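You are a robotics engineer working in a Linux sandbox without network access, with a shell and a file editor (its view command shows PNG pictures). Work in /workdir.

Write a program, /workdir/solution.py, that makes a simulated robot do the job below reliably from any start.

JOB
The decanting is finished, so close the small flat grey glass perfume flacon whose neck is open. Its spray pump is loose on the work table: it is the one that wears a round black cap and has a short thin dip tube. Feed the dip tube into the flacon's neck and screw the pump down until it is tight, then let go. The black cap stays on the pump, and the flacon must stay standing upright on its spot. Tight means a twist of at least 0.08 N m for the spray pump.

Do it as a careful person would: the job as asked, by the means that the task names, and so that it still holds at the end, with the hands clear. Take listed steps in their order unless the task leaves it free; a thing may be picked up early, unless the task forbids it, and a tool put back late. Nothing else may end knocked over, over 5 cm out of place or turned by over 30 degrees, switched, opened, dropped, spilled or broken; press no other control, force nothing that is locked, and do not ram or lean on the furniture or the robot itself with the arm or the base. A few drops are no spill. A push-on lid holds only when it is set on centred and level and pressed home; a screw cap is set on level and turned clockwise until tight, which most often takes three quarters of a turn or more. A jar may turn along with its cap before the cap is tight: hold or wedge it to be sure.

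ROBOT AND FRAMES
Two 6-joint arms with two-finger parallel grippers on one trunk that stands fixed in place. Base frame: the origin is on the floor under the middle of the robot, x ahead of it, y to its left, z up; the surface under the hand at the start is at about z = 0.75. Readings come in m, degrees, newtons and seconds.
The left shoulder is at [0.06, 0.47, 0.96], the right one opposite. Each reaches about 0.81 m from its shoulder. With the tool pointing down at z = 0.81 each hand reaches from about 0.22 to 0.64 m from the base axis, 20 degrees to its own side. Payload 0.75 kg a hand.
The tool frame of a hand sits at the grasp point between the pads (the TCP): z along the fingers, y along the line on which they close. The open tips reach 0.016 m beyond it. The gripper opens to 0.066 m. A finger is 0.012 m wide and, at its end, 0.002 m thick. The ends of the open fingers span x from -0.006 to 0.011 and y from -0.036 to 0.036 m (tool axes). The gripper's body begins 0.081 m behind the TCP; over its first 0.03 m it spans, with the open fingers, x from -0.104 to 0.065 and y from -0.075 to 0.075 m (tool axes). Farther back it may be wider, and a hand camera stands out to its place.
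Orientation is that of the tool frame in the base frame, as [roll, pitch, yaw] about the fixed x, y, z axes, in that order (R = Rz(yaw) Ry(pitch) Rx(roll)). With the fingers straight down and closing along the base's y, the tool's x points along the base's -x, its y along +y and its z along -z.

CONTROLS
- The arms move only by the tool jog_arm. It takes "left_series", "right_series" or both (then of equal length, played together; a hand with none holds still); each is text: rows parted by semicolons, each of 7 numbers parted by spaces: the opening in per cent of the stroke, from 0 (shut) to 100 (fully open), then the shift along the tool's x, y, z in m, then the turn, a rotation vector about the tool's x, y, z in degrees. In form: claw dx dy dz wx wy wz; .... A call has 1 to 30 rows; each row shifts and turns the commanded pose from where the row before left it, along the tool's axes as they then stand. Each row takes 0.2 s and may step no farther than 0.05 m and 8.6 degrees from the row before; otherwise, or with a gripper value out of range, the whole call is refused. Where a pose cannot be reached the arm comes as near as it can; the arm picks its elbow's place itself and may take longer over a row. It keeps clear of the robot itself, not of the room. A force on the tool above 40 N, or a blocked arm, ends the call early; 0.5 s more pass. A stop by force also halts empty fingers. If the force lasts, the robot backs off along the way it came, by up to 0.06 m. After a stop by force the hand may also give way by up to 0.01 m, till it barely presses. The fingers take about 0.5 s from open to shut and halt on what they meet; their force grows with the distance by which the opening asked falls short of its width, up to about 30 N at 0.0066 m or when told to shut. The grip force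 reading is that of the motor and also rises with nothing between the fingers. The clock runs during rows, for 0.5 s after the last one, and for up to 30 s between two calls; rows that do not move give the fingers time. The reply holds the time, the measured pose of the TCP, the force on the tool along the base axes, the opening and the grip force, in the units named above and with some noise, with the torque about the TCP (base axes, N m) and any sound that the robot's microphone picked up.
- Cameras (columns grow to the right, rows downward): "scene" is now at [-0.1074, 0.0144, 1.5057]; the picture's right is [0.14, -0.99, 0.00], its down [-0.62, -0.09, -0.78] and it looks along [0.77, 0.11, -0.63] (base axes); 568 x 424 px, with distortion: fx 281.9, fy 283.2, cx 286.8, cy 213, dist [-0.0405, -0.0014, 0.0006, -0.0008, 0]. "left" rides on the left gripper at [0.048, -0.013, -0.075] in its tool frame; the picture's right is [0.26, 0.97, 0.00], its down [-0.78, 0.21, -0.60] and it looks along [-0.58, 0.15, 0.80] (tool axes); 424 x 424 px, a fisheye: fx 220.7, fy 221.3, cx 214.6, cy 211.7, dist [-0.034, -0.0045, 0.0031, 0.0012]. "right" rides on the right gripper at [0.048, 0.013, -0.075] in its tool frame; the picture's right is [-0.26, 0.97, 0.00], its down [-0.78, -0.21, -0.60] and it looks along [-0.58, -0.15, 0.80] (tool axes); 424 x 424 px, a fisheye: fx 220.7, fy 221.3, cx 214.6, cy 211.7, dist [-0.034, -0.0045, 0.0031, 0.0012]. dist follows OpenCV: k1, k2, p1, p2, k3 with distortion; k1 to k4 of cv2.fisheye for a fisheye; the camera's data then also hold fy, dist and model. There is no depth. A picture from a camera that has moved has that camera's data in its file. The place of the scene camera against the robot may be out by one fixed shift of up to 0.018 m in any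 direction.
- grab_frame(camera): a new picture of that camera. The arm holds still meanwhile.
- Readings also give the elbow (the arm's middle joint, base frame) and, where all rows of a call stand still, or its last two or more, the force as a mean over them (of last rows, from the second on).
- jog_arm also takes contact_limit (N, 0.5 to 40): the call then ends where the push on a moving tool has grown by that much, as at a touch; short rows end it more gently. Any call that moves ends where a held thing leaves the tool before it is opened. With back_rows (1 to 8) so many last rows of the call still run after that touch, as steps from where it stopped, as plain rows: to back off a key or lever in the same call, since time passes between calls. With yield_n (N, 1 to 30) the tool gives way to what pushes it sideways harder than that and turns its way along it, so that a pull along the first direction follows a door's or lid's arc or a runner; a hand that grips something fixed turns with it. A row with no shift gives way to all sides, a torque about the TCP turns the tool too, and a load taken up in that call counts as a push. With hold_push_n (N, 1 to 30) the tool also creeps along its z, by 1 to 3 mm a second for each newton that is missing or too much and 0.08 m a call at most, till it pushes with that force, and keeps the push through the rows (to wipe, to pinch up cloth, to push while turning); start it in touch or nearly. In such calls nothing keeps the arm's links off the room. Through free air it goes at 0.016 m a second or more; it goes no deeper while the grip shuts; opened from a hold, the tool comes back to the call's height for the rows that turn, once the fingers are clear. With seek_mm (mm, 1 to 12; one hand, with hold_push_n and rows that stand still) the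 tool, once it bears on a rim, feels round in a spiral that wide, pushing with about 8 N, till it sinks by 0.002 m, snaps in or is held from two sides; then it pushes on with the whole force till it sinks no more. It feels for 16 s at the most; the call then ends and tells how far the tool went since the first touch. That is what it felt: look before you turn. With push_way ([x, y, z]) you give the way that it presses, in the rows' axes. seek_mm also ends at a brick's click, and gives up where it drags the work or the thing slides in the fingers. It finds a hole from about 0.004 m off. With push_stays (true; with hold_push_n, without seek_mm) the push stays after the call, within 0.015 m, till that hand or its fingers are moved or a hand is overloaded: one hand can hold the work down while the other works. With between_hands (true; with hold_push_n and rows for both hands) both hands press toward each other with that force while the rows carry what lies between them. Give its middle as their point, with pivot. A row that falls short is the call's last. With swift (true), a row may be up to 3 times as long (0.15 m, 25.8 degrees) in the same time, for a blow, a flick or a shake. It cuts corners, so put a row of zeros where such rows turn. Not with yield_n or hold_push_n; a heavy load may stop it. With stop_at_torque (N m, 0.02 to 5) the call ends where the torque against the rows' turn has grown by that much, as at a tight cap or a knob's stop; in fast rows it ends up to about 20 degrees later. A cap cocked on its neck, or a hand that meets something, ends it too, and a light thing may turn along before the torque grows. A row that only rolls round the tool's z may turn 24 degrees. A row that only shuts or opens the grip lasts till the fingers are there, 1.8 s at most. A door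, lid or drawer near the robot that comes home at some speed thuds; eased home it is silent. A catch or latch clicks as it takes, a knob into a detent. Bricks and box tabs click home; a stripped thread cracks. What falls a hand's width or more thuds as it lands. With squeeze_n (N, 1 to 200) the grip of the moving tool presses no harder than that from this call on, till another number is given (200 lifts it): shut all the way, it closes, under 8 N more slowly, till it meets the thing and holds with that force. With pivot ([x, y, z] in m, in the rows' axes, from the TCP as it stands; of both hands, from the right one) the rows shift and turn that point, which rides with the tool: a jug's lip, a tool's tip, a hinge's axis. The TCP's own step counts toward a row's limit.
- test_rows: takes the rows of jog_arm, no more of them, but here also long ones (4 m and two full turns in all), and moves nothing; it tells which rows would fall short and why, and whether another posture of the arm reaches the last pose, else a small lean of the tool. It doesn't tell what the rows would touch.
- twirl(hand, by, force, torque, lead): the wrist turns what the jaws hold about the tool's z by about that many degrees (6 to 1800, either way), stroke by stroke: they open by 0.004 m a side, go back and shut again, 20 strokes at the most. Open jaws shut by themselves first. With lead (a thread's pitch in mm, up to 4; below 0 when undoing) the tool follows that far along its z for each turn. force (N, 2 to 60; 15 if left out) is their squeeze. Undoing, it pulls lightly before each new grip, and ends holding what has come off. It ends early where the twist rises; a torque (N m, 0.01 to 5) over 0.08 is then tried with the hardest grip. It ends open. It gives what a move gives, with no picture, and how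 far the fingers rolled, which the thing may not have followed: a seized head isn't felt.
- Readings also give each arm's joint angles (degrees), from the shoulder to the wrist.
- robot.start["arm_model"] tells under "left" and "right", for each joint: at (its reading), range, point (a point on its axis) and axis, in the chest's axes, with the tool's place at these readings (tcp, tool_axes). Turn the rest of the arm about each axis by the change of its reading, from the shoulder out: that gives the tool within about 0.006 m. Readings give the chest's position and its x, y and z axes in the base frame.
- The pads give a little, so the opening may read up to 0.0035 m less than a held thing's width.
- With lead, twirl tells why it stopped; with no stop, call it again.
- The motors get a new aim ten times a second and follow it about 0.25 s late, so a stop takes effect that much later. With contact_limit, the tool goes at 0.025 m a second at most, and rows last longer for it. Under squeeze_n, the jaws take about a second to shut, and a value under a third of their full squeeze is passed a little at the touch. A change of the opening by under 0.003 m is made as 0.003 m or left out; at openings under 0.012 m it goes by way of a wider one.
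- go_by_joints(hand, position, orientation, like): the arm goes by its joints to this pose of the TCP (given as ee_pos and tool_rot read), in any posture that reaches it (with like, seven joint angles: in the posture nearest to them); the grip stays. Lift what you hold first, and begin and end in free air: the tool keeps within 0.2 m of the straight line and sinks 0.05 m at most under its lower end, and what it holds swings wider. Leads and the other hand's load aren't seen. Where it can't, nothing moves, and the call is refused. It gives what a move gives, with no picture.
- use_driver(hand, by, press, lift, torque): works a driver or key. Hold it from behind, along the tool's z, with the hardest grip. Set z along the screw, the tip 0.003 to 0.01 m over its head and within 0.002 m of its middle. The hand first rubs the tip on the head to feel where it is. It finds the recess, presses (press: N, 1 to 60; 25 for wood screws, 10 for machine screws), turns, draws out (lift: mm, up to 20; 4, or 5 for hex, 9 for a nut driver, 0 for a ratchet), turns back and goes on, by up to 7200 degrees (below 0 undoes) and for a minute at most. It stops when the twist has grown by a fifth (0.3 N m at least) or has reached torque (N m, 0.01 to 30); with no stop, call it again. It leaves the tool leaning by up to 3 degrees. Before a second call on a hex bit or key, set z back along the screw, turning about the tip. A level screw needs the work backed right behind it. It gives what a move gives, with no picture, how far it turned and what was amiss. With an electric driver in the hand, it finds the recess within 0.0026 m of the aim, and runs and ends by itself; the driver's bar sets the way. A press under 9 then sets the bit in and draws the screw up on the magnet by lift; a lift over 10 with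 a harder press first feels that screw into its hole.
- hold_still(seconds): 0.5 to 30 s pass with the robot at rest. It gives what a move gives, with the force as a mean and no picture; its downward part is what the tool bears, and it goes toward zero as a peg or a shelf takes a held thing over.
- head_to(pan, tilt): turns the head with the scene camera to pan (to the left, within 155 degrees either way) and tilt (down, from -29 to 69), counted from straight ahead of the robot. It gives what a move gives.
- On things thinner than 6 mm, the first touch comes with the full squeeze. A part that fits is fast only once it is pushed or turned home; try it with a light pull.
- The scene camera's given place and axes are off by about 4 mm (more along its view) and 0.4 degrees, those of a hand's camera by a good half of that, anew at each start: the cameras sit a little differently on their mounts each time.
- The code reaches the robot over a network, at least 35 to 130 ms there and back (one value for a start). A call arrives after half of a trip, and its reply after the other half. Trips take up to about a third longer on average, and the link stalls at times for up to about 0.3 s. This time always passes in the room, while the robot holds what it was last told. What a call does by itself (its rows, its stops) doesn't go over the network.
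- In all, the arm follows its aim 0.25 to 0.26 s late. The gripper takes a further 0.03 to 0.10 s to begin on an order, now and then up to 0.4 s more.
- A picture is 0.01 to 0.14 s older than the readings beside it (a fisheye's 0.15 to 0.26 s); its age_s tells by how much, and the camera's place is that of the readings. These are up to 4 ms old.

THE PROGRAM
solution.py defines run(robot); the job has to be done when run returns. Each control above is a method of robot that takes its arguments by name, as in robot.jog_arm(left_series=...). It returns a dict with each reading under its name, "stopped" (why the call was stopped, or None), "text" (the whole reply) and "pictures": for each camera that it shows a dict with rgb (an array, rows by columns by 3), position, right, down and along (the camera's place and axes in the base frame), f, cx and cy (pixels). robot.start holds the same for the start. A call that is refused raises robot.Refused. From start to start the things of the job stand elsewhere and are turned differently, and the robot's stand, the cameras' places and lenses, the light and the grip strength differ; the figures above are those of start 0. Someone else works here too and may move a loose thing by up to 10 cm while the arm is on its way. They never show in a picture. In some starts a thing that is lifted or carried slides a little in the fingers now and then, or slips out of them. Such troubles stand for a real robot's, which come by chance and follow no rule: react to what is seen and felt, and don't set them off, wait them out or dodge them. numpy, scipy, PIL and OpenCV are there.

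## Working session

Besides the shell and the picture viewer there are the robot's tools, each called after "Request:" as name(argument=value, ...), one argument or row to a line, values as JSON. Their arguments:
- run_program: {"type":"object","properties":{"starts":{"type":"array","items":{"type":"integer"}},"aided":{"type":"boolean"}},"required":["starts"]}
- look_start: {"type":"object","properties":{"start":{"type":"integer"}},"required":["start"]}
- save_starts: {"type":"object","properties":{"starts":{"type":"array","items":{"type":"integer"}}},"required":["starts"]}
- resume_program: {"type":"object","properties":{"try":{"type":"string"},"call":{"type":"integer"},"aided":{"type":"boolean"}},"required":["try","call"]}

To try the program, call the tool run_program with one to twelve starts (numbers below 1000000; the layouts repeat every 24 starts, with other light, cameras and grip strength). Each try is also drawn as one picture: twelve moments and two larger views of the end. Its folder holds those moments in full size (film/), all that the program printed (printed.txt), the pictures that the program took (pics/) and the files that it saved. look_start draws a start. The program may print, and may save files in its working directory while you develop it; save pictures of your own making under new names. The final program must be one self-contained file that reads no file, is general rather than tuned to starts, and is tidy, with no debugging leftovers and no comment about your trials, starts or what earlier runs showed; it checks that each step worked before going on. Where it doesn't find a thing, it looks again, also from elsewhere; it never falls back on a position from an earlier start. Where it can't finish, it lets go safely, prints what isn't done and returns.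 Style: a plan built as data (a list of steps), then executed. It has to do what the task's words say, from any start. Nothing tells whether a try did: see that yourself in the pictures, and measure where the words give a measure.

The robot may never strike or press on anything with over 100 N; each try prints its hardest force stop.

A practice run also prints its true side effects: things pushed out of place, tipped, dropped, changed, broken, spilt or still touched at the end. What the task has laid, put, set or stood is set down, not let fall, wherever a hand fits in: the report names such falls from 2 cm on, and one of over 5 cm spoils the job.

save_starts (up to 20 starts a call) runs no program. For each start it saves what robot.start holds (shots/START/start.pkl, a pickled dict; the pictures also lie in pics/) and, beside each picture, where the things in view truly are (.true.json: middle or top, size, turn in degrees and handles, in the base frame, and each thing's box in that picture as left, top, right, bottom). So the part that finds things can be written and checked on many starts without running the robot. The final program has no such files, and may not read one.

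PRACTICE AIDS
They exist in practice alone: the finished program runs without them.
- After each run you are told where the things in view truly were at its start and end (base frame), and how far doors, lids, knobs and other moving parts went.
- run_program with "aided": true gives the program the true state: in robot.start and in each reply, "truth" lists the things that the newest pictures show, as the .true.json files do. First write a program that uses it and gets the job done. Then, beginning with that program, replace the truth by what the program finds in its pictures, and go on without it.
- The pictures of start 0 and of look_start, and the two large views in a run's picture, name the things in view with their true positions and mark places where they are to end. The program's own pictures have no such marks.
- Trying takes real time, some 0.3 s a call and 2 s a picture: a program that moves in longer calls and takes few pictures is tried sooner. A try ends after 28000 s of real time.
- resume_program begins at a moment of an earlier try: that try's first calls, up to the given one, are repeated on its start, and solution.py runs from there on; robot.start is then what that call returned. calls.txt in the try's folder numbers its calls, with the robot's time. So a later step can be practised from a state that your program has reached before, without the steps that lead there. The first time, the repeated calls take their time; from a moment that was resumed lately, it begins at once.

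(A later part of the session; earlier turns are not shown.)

```bash
cd /workdir; ls; ls dev runs; cat dev/base.py dev/kin.py dev/arm.py
```

```text
an1.py
an2.py
an3.py
cam.py
dev
lib0.py
m.png
mont.py
pics
runs
shots
solution.py
start0
t1.py
tab.py
dev:
arm.py
base.py
exp1.py
exp2.py
exph.py
kin.py
vis.py

runs:
003_start9
004_start9
005_start2
005_start9
006_start2
007_start10
007_start4
008_start22
009_start22
010_start22
011_start22
012_start22
013_start22
import numpy as np, cv2, pickle
from scipy.spatial.transform import Rotation as Rot
from scipy.optimize import least_squares
np.set_printoptions(precision=4,suppress=True,linewidth=160)
UP=np.array([0,0,1.])
def Rm(rpy): return Rot.from_euler('xyz',rpy,degrees=True).as_matrix()
def rpy(R): return Rot.from_matrix(R).as_euler('xyz',degrees=True)
def rv(v): return Rot.from_rotvec(v,degrees=True).as_matrix()
def lg(R): return Rot.from_matrix(R).as_rotvec(degrees=True)
def unit(v): v=np.array(v,float); return v/np.linalg.norm(v)
def hd(a): return np.array([np.cos(np.radians(a)),np.sin(np.radians(a)),0])
def frame(z,y):
    z=unit(z); y=unit(np.array(y,float)-z*(np.array(y,float)@z))
    return np.column_stack([np.cross(y,z),y,z])
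def lean(az,t,flip=False):
    "fingers point towards azimuth az, t degrees off the vertical; camera below unless flip"
    z=hd(az)*np.sin(np.radians(t))-UP*np.cos(np.radians(t))
    return frame(z,hd(az+90)*(-1 if flip else 1))
def truth(state,name):
    for t in state['truth']:
        if t['name']==name: return t
class Cam:
    def __init__(s,d,rgb=None):
        s.d=d; s.p=np.array(d['position'],float)
        R=np.column_stack([d['right'],d['down'],d['along']]); u,_,v=np.linalg.svd(R); s.R=u@v
        s.rgb=rgb if rgb is not None else d.get('rgb'); s.fish=d['model']=='fisheye'
        s.K=np.array([[d['f'],0,d['cx']],[0,d['fy'],d['cy']],[0,0,1]]); s.D=np.array(d['dist'],float)
    def proj(s,P):
        P=np.asarray(P,float); c=(P-s.p)@s.R; x,y,z=c[...,0],c[...,1],c[...,2]; k=s.D
        if s.fish:
            r=np.hypot(x,y)+1e-12; t=np.arctan2(r,z); t2=t*t
            g=t*(1+t2*(k[0]+t2*(k[1]+t2*(k[2]+t2*k[3]))))/r; u,v=x*g,y*g
        else:
            x=x/z;y=y/z;r2=x*x+y*y;g=1+r2*(k[0]+r2*(k[1]+r2*k[4]))
            u=x*g+2*k[2]*x*y+k[3]*(r2+2*x*x); v=y*g+k[2]*(r2+2*y*y)+2*k[3]*x*y
        return np.stack([u*s.K[0,0]+s.K[0,2],v*s.K[1,1]+s.K[1,2]],-1)
    def ray(s,uv):
        uv=np.asarray(uv,float); sh=uv.shape[:-1]; q=uv.reshape(-1,2)
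        if s.fish:
            x=(q[:,0]-s.K[0,2])/s.K[0,0]; y=(q[:,1]-s.K[1,2])/s.K[1,1]; r=np.hypot(x,y)+1e-12; t=r.copy(); k=s.D
            for _ in range(8):
                t2=t*t; t=r/(1+t2*(k[0]+t2*(k[1]+t2*(k[2]+t2*k[3]))))
            d=np.column_stack([x/r*np.sin(t),y/r*np.sin(t),np.cos(t)])
        else:
            n=cv2.undistortPoints(q[:,None],s.K,s.D)[:,0]; d=np.column_stack([n,np.ones(len(n))]); d/=np.linalg.norm(d,axis=1)[:,None]
        return (d@s.R.T).reshape(*sh,3)
    def plane(s,uv,z):
        d=s.ray(uv); return s.p+d*((z-s.p[2])/d[...,2])[...,None]
def Rz(a):
    c,s=np.cos(a),np.sin(a); return np.array([[c,-s,0],[s,c,0],[0,0,1]])
def Ry(a):
    c,s=np.cos(a),np.sin(a); return np.array([[c,0,s],[0,1,0],[-s,0,c]])
class Kin:
    def __init__(s,start,h):
        m=start['arm_model'][h]; P=np.array(m['point']); s.sg=-1 if h=='left' else 1
        s.sh=np.array(start['chest position'])+P[1]
        s.L1=np.linalg.norm(P[3]-P[1]); s.L2=np.linalg.norm(P[5]-P[3]); s.L3=np.linalg.norm(np.array(m['tcp'])-P[5])
        s.off=np.arccos((P[3]-P[1])[2]/s.L1)*np.sign((P[3]-P[1])@hd(s.sg*m['at'][0]))-np.radians(m['at'][1])
        s.lim=np.delete(np.array(m['range']),2,0)
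    def fk(s,q,full=False):
        q=np.radians(q); B=Rz(s.sg*q[0])
        e=s.sh+B@Ry(q[1]+s.off)[:,2]*s.L1; F=B@Ry(q[1]+q[2]); w=e+F[:,2]*s.L2
        G=F@Rz(s.sg*q[3]); R=G@Ry(q[4])@Rz(s.sg*q[5]); p=w+R[:,2]*s.L3
        if full:
            ax=np.array([s.sg*UP,B[:,1],B[:,1],s.sg*F[:,2],G[:,1],s.sg*R[:,2]]); pt=np.array([s.sh,s.sh,e,w,w,w])
            return np.vstack([np.cross(ax,p-pt).T,ax.T]),e,w
        return p,R
    def ik_all(s,p,R):
        w=p-R[:,2]*s.L3-s.sh; r=np.hypot(w[0],w[1]); d=np.linalg.norm(w); az=np.arctan2(w[1],w[0])
        c=(d*d-s.L1**2-s.L2**2)/(2*s.L1*s.L2)
        if abs(c)>1: return []
        b=np.arccos(c); up=np.arctan2(r,w[2])-np.arctan2(s.L2*np.sin(b),s.L1+s.L2*np.cos(b))
        M=(Rz(az)@Ry(up+b)).T@R; out=[]
        for k in (1,-1):
            out.append(np.degrees([s.sg*az,up-s.off,b+s.off,s.sg*np.arctan2(k*M[1,2],k*M[0,2]),k*np.arccos(np.clip(M[2,2],-1,1)),s.sg*np.arctan2(k*M[2,1],-k*M[2,0])]))
        return out
    def ik(s,p,R,near):
        o=s.ik_all(p,R)
        return min(o,key=lambda q:np.abs(q-near).sum()) if o else None
    def margin(s,q): return min((q-s.lim[:,0]).min(),(s.lim[:,1]-q).min())
PLAY=np.array([0.12,1.0,0.3,0.2,0.2,0.25])
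class Arm:
    def __init__(s,robot,h,st):
        s.robot=robot; s.h=h; s.st=st; s.K=Kin(robot.start,h); s.claw=100.*min(1,s.get('gripper_width')/0.066)
        s.qc=s.q; s.side=np.zeros(6); s.mid=np.zeros(6)
    def get(s,k): return np.array(s.st['r'][s.h+'_'+k])
    @property
    def p(s): return s.get('ee_pos')
    @property
    def R(s): return Rm(s.get('tool_rot'))
    @property
    def q(s):
        q=np.delete(s.get('joint angles'),2); p,R=s.K.fk(q); J=s.K.fk(q,True)[0]
        W=np.array([1e4]*3+[600]*3); A=np.vstack([np.radians(J)*W[:,None],np.eye(6)*10])
        e=np.r_[(s.p-p),np.radians(lg(s.R@R.T))]*W
        return q+np.linalg.lstsq(A,np.r_[e,np.zeros(6)],rcond=None)[0]
    def rows(s,path,speed=1.0):
        out=[]; q0=s.qc; cp,cR=s.K.fk(q0)
        for q1 in path:
            n=1
            while True:
                P=[s.K.fk(q0+(q1-q0)*i/n) for i in range(n+1)]
                big=max(max(np.linalg.norm(b[0]-a[0])/0.045,np.linalg.norm(lg(a[1].T@b[1]))/8.2) for a,b in zip(P,P[1:]))
                big=max(big,np.abs(q1-q0).max()/n/10)/speed
                if big<=1: break
                n=max(n+1,int(n*big))
            for p,R in P[1:]:
                out.append('%.2f '%s.claw+' '.join('%.6f'%v for v in [*(cR.T@(p-cp)),*lg(cR.T@R)])); cp,cR=p,R
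            q0=q1
        return out
    def command(s,path,speed=1.0,still=0,**kw):
        rows=s.rows(path,speed)+['%.2f 0 0 0 0 0 0'%s.claw]*still
        before=s.q
        for i in range(0,len(rows),30):
            r=s.st['r']=s.robot.jog_arm(**{s.h+'_series':';'.join(rows[i:i+30])},**kw)
            if r.get('truth'): s.st['truth']=r['truth']
            if r['stopped']: break
        if len(path): s.qc=np.array(path[-1])
        q=s.q
        if r['stopped'] or np.abs(s.qc-q).max()>6:
            print('  resync',s.h,r['stopped'],s.qc-q); s.qc=q+s.mid; s.side[:]=0
        return r
    def follow(s,path,speed=1.0,free=True,**kw):
        "path of wanted joint readings"
        q=s.q; q0=q; cmd=[]; side=s.side.copy(); off=s.qc-q
        for t in path:
            d=t-q; mv=np.abs(d)>0.03; sg=np.sign(d)
            flip=mv&(sg!=side)
            new=np.where(flip,s.mid+0.85*PLAY*sg,off)
            if np.any(np.abs(new-off)>0.5) and np.abs(d).max()>0.6: cmd.append(q+new)
            off=new; side=np.where(mv,sg,side); cmd.append(t+off); q=t
        r=s.command(cmd,speed,**kw)
        if not r['stopped']:
            s.side=side
            if free:
                q=s.q; went=np.abs(q-q0)>0.4
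                s.mid=np.where(went,s.qc-q-PLAY*side,s.mid)
        return r
    def line(s,p,R=None,step=0.03):
        q=s.q; p0,R0=s.K.fk(q); R=R0 if R is None else R; w=lg(R@R0.T)
        n=int(max(1,np.ceil(np.linalg.norm(p-p0)/step),np.ceil(np.linalg.norm(w)/8))); out=[]
        for i in range(1,n+1):
            q=s.K.ik(p0+(p-p0)*i/n,rv(w*i/n)@R0,q); out.append(q)
        return out
    def trim(s,p,R,tol=0.0006,n=4,**kw):
        for i in range(n):
            e=p-s.p; w=lg(R@s.R.T)
            if np.linalg.norm(e)<tol and np.linalg.norm(w)<0.8: break
            q=s.q; J=np.radians(s.K.fk(q,True)[0]); W=np.array([1/0.0003]*3+[57.3/0.5]*3)
            b=np.r_[e,np.radians(w)]*W; A=J*W[:,None]; best=None
            for keep in ([0,1,2,3,4,5],[0,2,3,4,5],[0,3,4,5]):
                M=np.vstack([A[:,keep],np.eye(len(keep))*0.7]); bb=np.r_[b,np.zeros(len(keep))]
                x=np.linalg.lstsq(M,bb,rcond=None)[0]; d=np.zeros(6); d[keep]=x
                c=((M@x-bb)**2).sum()+((d*s.side<-0.03)*np.array([0,3,1,0,0,0])).sum()
                if best is None or c<best[0]: best=c,d
            s.follow([q+best[1]],still=1,**kw)
        return i
    def to(s,p,R=None,tol=None,speed=1.0,still=1,**kw):
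        p=np.array(p,float); R=s.R if R is None else R
        r=s.follow(s.line(p,R),speed,still=still,**kw); e0=(s.p-p)*1000
        if tol and not r['stopped']:
            n=s.trim(p,R,tol); print('   to',s.h,p,'first',e0.round(1),'n',n,'last',((s.p-p)*1000).round(1),lg(s.R@R.T).round(1))
        return r
    def swing(s,p,R,**kw):
        q=s.q; o=[x for x in s.K.ik_all(np.array(p,float),R) if s.K.margin(x)>3]
        if not o: print('no ik',p); return None
        return s.follow([min(o,key=lambda x:np.abs(x-q).sum())],still=1,**kw)
    def grip(s,w,still=1,**kw):
        s.claw=100*w/0.066
        return s.command([],still=still,**kw)
    def look(s):
        r=s.robot.grab_frame(camera=s.h)
        if r.get('truth'): s.st['truth']=r['truth']
        return Cam(r['pictures'][s.h])
```

```bash
cd /workdir; cat dev/vis.py dev/exph.py dev/exp1.py dev/exp2.py; cat tab.py; python3 tab.py
```

```text
def ring(r,z,n=24):
    a=np.arange(n)*2*np.pi/n; return np.column_stack([r*np.cos(a),r*np.sin(a),np.full(n,z)])
def octagon(a,b,c,z):
    return np.array([[sx*x,sy*y,z] for sx in(1,-1) for sy in(1,-1) for x,y in((a,b-c),(a-c,b))])
CAP=np.vstack([ring(0.011,-0.014),ring(0.011,0.0135)])
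BODY=np.vstack([octagon(0.027,0.0115,0.003,-0.052),octagon(0.027,0.0115,0.003,-0.012),octagon(0.0235,0.009,0.0025,-0.008)])
def outline(V,eye,n=64):
    "points on the silhouette of a convex shape seen from eye, with outward steps of one radian"
    v=unit(V.mean(0)-eye); e1=unit(np.cross(v,[0.3,0.5,0.81])); e2=np.cross(v,e1)
    D=V-eye; uv=np.column_stack([D@e1,D@e2])/(D@v)[:,None]
    h=cv2.convexHull(uv.astype(np.float32),returnPoints=False).ravel(); h2=np.roll(h,-1)
    E=uv[h2]-uv[h]; L=np.linalg.norm(E,axis=1); S=np.r_[0,np.cumsum(L)]; t=(np.arange(n)+.5)/n*S[-1]
    k=np.searchsorted(S,t)-1; f=((t-S[k])/L[k])[:,None]; P=V[h[k]]*(1-f)+V[h2[k]]*f
    N=np.cross(V[h2[k]]-V[h[k]],P-eye); N/=np.linalg.norm(N,axis=1)[:,None]
    N*=np.sign(((P-V.mean(0))*N).sum(1))[:,None]
    return P,N*np.linalg.norm(P-eye,axis=1)[:,None]
class View:
    def __init__(s,cam):
        s.c=cam; s.rgb=cam.rgb.astype(np.float32); s.cache={}; s.px=1/cam.K[0,0]
    def layer(s,name,blur):
        if (name,blur) not in s.cache:
            l=np.log(cv2.GaussianBlur(s.rgb,(0,0),blur)+10)
            w={'red':[1,0,0],'blue':[0,0,1],'grey':[-2,2.6,-0.6],'lum':[.33,.34,.33],'pale':[-1,0,1]}[name]
            s.cache[name,blur]=l@np.float32(w)
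        return s.cache[name,blur]
    def at(s,name,blur,uv):
        return cv2.remap(s.layer(name,blur),uv.astype(np.float32),None,cv2.INTER_LINEAR,borderMode=cv2.BORDER_REPLICATE)
    def spots(s,P,p,R):
        return s.c.proj(p[:,None]+np.einsum('nij,kj->nki',R,P))
    def across(s,P,N,p,R):
        "pixels of the points for a batch of poses, and their unit normals in the picture"
        uv=s.spots(P,p,R); m=len(p)//2
        n=s.spots(P+N*s.px,p[:1],R[:1])-uv[:1]
        return uv,n/np.linalg.norm(n,axis=2,keepdims=True)
def pump_score(V,p,R,w,parts=False):
    eye=R[0].T@(V.c.p-p[0]); P,N=outline(CAP,eye); uv,n=V.across(P,N,p,R); b=0.6*w
    d=V.at('red',b,uv+n*w)-V.at('red',b,uv-n*w); cap=np.tanh(d/0.5).mean(1)
    z=np.r_[np.linspace(0.024,0.046,12),0.0485,0.050,0.052]; T=np.outer(z,UP); side=unit(np.cross(UP,eye))*np.linalg.norm(eye)
    uv,n=V.across(T,side[None],p,R); k=w+0.0012/(np.linalg.norm(eye)*V.px)
    r=0
    for name in ('blue','pale'):
        r=r+V.at(name,b,uv)-np.maximum(V.at(name,b,uv+n*k),V.at(name,b,uv-n*k))
    r=np.tanh(r/0.3); tube=r[:,:12].mean(1); end=np.maximum(r[:,12:],0).mean(1)
    return (cap,tube) if parts else cap+0.6*tube-0.2*end
def flacon_score(V,p,R,w,parts=False):
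    eye=R[0].T@(V.c.p-p[0]); P,N=outline(BODY,eye,96); uv,n=V.across(P,N,p,R); b=0.6*w
    d=V.at('grey',b,uv-n*w)-V.at('grey',b,uv+n*w); body=np.tanh(d/0.2).mean(1)
    e=np.abs(V.at('lum',b,uv+n*w*.8)-V.at('lum',b,uv-n*w*.8)); edge=np.tanh(e/0.2).mean(1)
    return (body,edge) if parts else body+0.3*edge
def poses(X,p0,R0): return p0+X[:,:3],Rot.from_rotvec(X[:,3:],degrees=True).as_matrix()@R0
def fit(score,V,p0,R0,spread,prior,widths=(4,4,2.5,2.5,2.5,1.5,1.5,1.5,1.5,1.5,1.5,1.5),n=300):
    "spread, prior: 6x6 square roots"
    rng=np.random.default_rng(0); m=np.zeros(6); C=spread@spread.T; Pi=np.linalg.inv(prior)
    for w in widths:
        X=m+rng.standard_normal((n,6))@np.linalg.cholesky(C+1e-14*np.eye(6)).T; X[0]=m
        s=score(V,*poses(X,p0,R0),w)-0.004*((X@Pi.T)**2).sum(1)
        E=X[np.argsort(-s)[:n//10]]; D=E-m; m=E.mean(0); C=0.3*C+0.7*D.T@D/len(E)
    p,R=poses(m[None],p0,R0)
    return p[0],R[0],[float(x[0]) for x in score(V,p,R,widths[-1],True)]
def draw(V,V3,p,R,extra=(),half=0.045,n=360):
    C=V.c; P=p+R@V3.mean(0); a=unit(P-C.p); r=unit(np.cross(a,UP)); d=np.cross(a,r)
    g=np.linspace(-half,half,n); uv=C.proj(P+g[None,:,None]*r+g[:,None,None]*d).astype(np.float32)
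    im=cv2.remap(C.rgb,uv[...,0],uv[...,1],cv2.INTER_CUBIC)
    for Q,col in [(outline(V3,R.T@(C.p-p),50)[0],(0,255,0))]+[(e,(0,0,255)) for e in extra]:
        D=p+Q@R.T-C.p; D=D/(D@a)[:,None]*np.linalg.norm(P-C.p)
        for x,y in zip(D@r,D@d): cv2.circle(im,(int((x+half)/2/half*(n-1)*16),int((y+half)/2/half*(n-1)*16)),14,col,-1,cv2.LINE_AA,4)
    return im
def see_pump(H,c,a,wide=True):
    V=View(H.look()); R=frame(a,V.c.p-c); p=c
    if wide: p,R,s=fit(pump_score,V,p,R,np.diag([.008,.008,.004,.5,.5,5]),np.diag([.02,.02,.01,3,3,20]),widths=(8,8,6,6,4,4))
    p,R,s=fit(pump_score,V,p,R,np.diag([.002,.002,.003,2,2,3]),np.diag([.02,.02,.01,4,4,20]))
    print(' pump',p,R[:,2],np.round(s,2),'tool',(H.R.T@(p-H.p)*1000).round(1),H.R.T@R[:,2]); return p,R[:,2]
def show(st):
    for n in ('small perfume flacon','round flacon cap','spray pump'):
        t=truth(st,n); print('    T',n[:14],t and (t['centre'],t['yaw'],t['tilt']),end='')
    print()
def pick(H,c,a,alpha,deep):
    for k,h in enumerate((0.045,0.018,0)):
        R=lean(np.degrees(np.arctan2(a[1],a[0])),alpha,True); p=c-R[:,2]*deep+UP*h
        if k==0: H.swing(p+UP*0.03,R)
        H.to(p,R,tol=0.0015 if h else 0.001)
        c,a=see_pump(H,c,a,k==0)
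    r=H.grip(0,squeeze_n=20); print('grip',H.get('gripper_width'),H.get('grip_force'))
    H.to(H.p+UP*0.025); c,a=see_pump(H,c+UP*0.025,a,False); show(H.st)
    return H.R.T@(c-H.p),H.R.T@a
def see_pump(H,c,a,wide=True):
    V=View(H.look()); R=frame(a,V.c.p-c); p=c
    if wide: p,R,s=fit(pump_score,V,p,R,np.diag([.008,.008,.004,.5,.5,5]),np.diag([.02,.02,.01,3,3,20]),widths=(8,8,6,6,4,4))
    p,R,s=fit(pump_score,V,p,R,np.diag([.002,.002,.003,2,2,3]),np.diag([.02,.02,.01,4,4,20]))
    print(' pump',p,R[:,2],np.round(s,2),'tool',(H.R.T@(p-H.p)*1000).round(1),H.R.T@R[:,2]); return p,R[:,2]
def show(st):
    for n in ('small perfume flacon','round flacon cap','spray pump'):
        t=truth(st,n); print('    T',n[:14],t and (t['centre'],t['yaw'],t['tilt']),end='')
    print()
def pick(H,c,a,alpha,deep):
    for k,h in enumerate((0.045,0.018,0)):
        R=lean(np.degrees(np.arctan2(a[1],a[0])),alpha,True); p=c-R[:,2]*deep+UP*h
        if k==0: H.swing(p+UP*0.03,R)
        H.to(p,R,tol=0.0015 if h else 0.001)
        c,a=see_pump(H,c,a,k==0)
    r=H.grip(0,squeeze_n=20); print('grip',H.get('gripper_width'),H.get('grip_force'))
    H.to(H.p+UP*0.025); c,a=see_pump(H,c+UP*0.025,a,False); show(H.st)
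    return H.R.T@(c-H.p),H.R.T@a
def run(robot):
    st={'r':robot.start,'truth':robot.start['truth']}; L=Arm(robot,'left',st); A=Arm(robot,'right',st)
    F=np.array(truth(st,'small perfume flacon')['centre']); yaw=truth(st,'small perfume flacon')['yaw']; P=np.array(truth(st,'round flacon cap')['centre'])
    H=L; H.claw=70
    g,ga=pick(H,P,hd(156),-14,0.009)
    H.to(H.p+[-0.02,0.12,0]); Q=np.array([0.35,0.19,0.761]); R=H.R
    H.to(Q-R@g+UP*0.012,R)
    for i in range(7):
        H.to(H.p-UP*0.003,free=False); print('down',H.p+H.R@g,H.get('ft_force'),H.qc-H.q)
        if H.get('ft_force')[2]>11: break
    c=H.p+H.R@g; a=H.R@ga
    H.grip(0.045,still=2); H.to(H.p+UP*0.04); c,a=see_pump(H,c,a); show(st)
    g,ga=pick(H,c,a,28,0.009)
    H.to(H.p+UP*0.07)
    az=-50; t=np.degrees(np.arctan2(ga[0],ga[2])); R=lean(az,t); N=F+UP*0.026; print('lean',t)
    A.swing(N+UP*0.03-hd(45)*0.075,lean(45,35))
    H.swing(N+UP*0.065-R@g,R)
    for h in (0.060,0.053,0.053,0.046,0.038,0.030,0.022,0.016):
        A.look(); show(st)
        c=np.array(truth(st,'round flacon cap')['centre']); m=np.array(truth(st,'spray pump')['centre']); N=np.array(truth(st,'small perfume flacon')['centre'])+UP*0.026
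        tip=c+(m-c)*min(0.047,c[2]-N[2])/0.025
        d=N-tip; d[2]=N[2]+h-c[2]; print('h',h,d*1000)
        H.to(H.p+d,R,tol=0.001); print(H.get('ft_force'))
    A.look(); see_pump(H,H.p+H.R@g,H.R@ga,False); show(st)
    print('t',st['r']['time'])
    pickle.dump((g,ga),open('g.pkl','wb'))
def extra(r):
    ks=('time','left_','right_','chest','head','left joints','right joints')
    return [l for l in r['text'].split('\n') if not l.startswith(ks)]
def run(robot):
    st={'r':robot.start,'truth':robot.start.get('truth')}; L=Arm(robot,'left',st); A=Arm(robot,'right',st); H=L; H.claw=0
    def back(q6):
        H.grip(0.034,still=2); q=H.q; q[5]=q6; H.follow([q],still=1)
        c,a=see_pump(H,H.p+H.R[:,2]*0.009,-UP,False); c=c-H.R@[-0.001,0.002,0]; c[2]=0.8175
        H.to(c,tol=0.001); H.grip(0,squeeze_n=30)
    def push(F):
        p0=H.p; J=H.K.fk(H.q,True)[0]; tau=-J[2]; base=H.q+H.mid+PLAY*np.sign(tau); k=np.array([5,5.4,7,1,1,1.])
        base=np.where(np.abs(tau)>0.05,base,H.qc)
        H.command([base+tau*F/k],still=1); print('push',F,H.get('ft_force'),(H.p-p0)*1000,H.qc-H.q)
    def turn(d,**kw):
        rows=['0 0 0 0 0 0 %.3f'%(d/abs(d)*kw.get('rate',20))]*int(abs(d)/kw.pop('rate',20)); q0=H.q
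        r=st['r']=robot.jog_arm(left_series=';'.join(rows),**kw); q=H.q
        H.qc[5]=q[5]
        print('turn',d,kw,'went',(q-q0)[5].round(1),H.get('ft_force'),H.get('ft_torque')[2],extra(r))
    def relax(): H.command([np.r_[(H.q+H.mid)[:5],H.qc[5]]])
    back(45); push(24); A.look(); show(st)
    for T in (0.04,0.07,0.10,0.14,0.2):
        turn(-2,rate=2); turn(32,rate=4,stop_at_torque=T); A.look(); show(st)
        if H.get('ft_force')[2]<16: push(24)
    for k in range(2):
        if k: back(-160); push(18)
        turn(-int((40-H.q[5])/20)*20); A.look(); show(st)
        relax()
    back(-160); push(18); turn(-120); A.look(); show(st); relax()
    H.to(H.p+UP*0.012); A.look(); show(st)
import json,pickle,sys
for i in range(24):
    seen={}
    for c in ['scene','left','right']:
        for t in json.load(open(f'shots/{i}/pics/000_{c}.true.json'))['things']:
            seen[t['name']+str(t['centre'])]=t
    f=[t for t in seen.values() if t['name']=='small perfume flacon'][0]
    p=[t for t in seen.values() if t['name']=='round flacon cap']
    sp=[t for t in seen.values() if t['name']=='spray pump' and p and abs(t['centre'][0]-p[0]['centre'][0])<.03 and abs(t['centre'][1]-p[0]['centre'][1])<.03]
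    s=pickle.load(open(f'shots/{i}/start.pkl','rb'))
    near=[(t['name'][:14],t['centre'][:2]) for t in seen.values() if t['centre'][0]<0.6 and abs(t['centre'][1])<0.3 and t is not f and t not in p and t not in sp]
    print(i,f['centre'][:2],f['yaw'],'|',[(q['centre'],q['yaw']) for q in p],[q['centre'] for q in sp],s['head pan, tilt'],near)
0 [0.462, -0.038] -108.0 | [([0.524, -0.03, 0.76], -114.0)] [] [8.2, 39.0] []
1 [0.37, -0.11] -68.0 | [([0.474, 0.02, 0.76], -114.0)] [] [-5.3, 65.1] [('test tube', [0.596, 0.067]), ('test tube', [0.598, 0.092]), ('flacon cap', [0.579, -0.179]), ('flacon cap', [0.583, -0.071])]
2 [0.291, -0.074] -40.0 | [([0.474, 0.02, 0.76], -114.0)] [] [6.6, 62.1] [('test tube', [0.598, 0.092]), ('test tube', [0.596, 0.067]), ('flacon cap', [0.583, -0.071])]
3 [0.439, 0.066] -93.0 | [([0.481, 0.058, 0.76], -164.0)] [] [-8.0, 58.2] [('test tube', [0.598, 0.142]), ('test tube', [0.596, 0.117]), ('flacon cap', [0.579, -0.129]), ('flacon cap', [0.583, -0.021])]
4 [0.444, 0.059] 131.0 | [([0.524, 0.07, 0.76], -114.0)] [[0.501, 0.08, 0.76]] [16.5, 52.1] []
5 [0.419, -0.123] -173.0 | [([0.524, -0.03, 0.76], -114.0)] [] [-3.9, 42.8] []
6 [0.457, 0.043] -78.0 | [([0.495, 0.095, 0.76], 66.0)] [] [-0.3, 47.0] [('test tube', [0.598, 0.142]), ('test tube', [0.596, 0.117]), ('flacon cap', [0.583, -0.021])]
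7 [0.559, -0.114] -80.0 | [([0.524, 0.02, 0.76], -114.0)] [] [5.0, 42.5] []
8 [0.387, -0.036] -102.0 | [([0.474, 0.02, 0.76], -114.0)] [] [-11.1, 51.8] [('flacon cap', [0.579, -0.179]), ('flacon cap', [0.583, -0.071]), ('test tube', [0.598, 0.092]), ('test tube', [0.596, 0.067])]
9 [0.336, -0.07] -104.0 | [([0.474, 0.02, 0.76], -114.0)] [] [17.7, 60.6] [('flacon cap', [0.579, -0.179]), ('flacon cap', [0.583, -0.071]), ('test tube', [0.596, 0.067])]
10 [0.441, -0.063] -121.0 | [([0.474, 0.02, 0.76], -114.0)] [] [-13.4, 44.5] [('flacon cap', [0.579, -0.179]), ('flacon cap', [0.583, -0.071]), ('test tube', [0.596, 0.067]), ('test tube', [0.598, 0.092])]
11 [0.309, -0.068] -147.0 | [([0.474, -0.03, 0.76], -114.0)] [] [-15.3, 59.4] [('flacon cap', [0.579, -0.229]), ('flacon cap', [0.583, -0.121]), ('test tube', [0.596, 0.017]), ('test tube', [0.598, 0.042])]
12 [0.431, -0.113] -173.0 | [([0.474, 0.02, 0.76], -114.0)] [] [-24.4, 52.0] [('test tube', [0.596, 0.067]), ('test tube', [0.598, 0.092]), ('flacon cap', [0.583, -0.071]), ('flacon cap', [0.579, -0.179])]
13 [0.46, -0.119] 79.0 | [([0.474, 0.02, 0.76], -114.0)] [[0.451, 0.03, 0.76]] [-6.3, 48.2] [('test tube', [0.598, 0.092]), ('test tube', [0.596, 0.067]), ('flacon cap', [0.579, -0.179]), ('flacon cap', [0.583, -0.071])]
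14 [0.43, -0.06] -81.0 | [([0.524, -0.03, 0.76], -114.0)] [] [8.1, 43.3] []
15 [0.306, -0.095] 145.0 | [([0.474, -0.03, 0.76], -114.0)] [] [5.5, 65.0] [('test tube', [0.596, 0.017]), ('test tube', [0.598, 0.042]), ('flacon cap', [0.583, -0.121]), ('flacon cap', [0.579, -0.229])]
16 [0.48, -0.025] -42.0 | [([0.474, 0.07, 0.76], -114.0)] [[0.451, 0.08, 0.76]] [6.0, 56.9] [('test tube', [0.598, 0.142]), ('test tube', [0.596, 0.117]), ('flacon cap', [0.579, -0.129]), ('flacon cap', [0.583, -0.021])]
17 [0.343, 0.01] 51.0 | [([0.524, 0.02, 0.76], -114.0)] [] [-9.5, 51.6] []
18 [0.407, 0.001] 63.0 | [([0.474, 0.02, 0.76], -114.0)] [] [4.3, 43.6] [('test tube', [0.598, 0.092]), ('test tube', [0.596, 0.067]), ('flacon cap', [0.579, -0.179]), ('flacon cap', [0.583, -0.071])]
19 [0.409, -0.114] 80.0 | [([0.474, 0.02, 0.76], -114.0)] [] [-7.7, 63.7] [('test tube', [0.598, 0.092]), ('test tube', [0.596, 0.067]), ('flacon cap', [0.579, -0.179]), ('flacon cap', [0.583, -0.071])]
20 [0.494, -0.136] -18.0 | [([0.474, -0.03, 0.76], -114.0)] [] [11.1, 36.0] [('test tube', [0.598, 0.042]), ('test tube', [0.596, 0.017]), ('flacon cap', [0.579, -0.229]), ('flacon cap', [0.583, -0.121])]
21 [0.333, -0.023] -29.0 | [([0.474, 0.02, 0.76], -114.0)] [] [17.9, 45.7] [('test tube', [0.598, 0.092]), ('test tube', [0.596, 0.067]), ('flacon cap', [0.579, -0.179]), ('flacon cap', [0.583, -0.071])]
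22 [0.34, 0.069] 49.0 | [([0.474, 0.02, 0.76], -114.0)] [] [6.1, 57.2] [('flacon cap', [0.583, -0.071]), ('flacon cap', [0.579, -0.179]), ('test tube', [0.596, 0.067]), ('test tube', [0.598, 0.092])]
23 [0.512, 0.004] -107.0 | [([0.474, 0.07, 0.76], -114.0)] [[0.451, 0.08, 0.76]] [25.6, 55.6] [('flacon cap', [0.579, -0.129]), ('flacon cap', [0.583, -0.021]), ('test tube', [0.596, 0.117]), ('test tube', [0.598, 0.142])]
```

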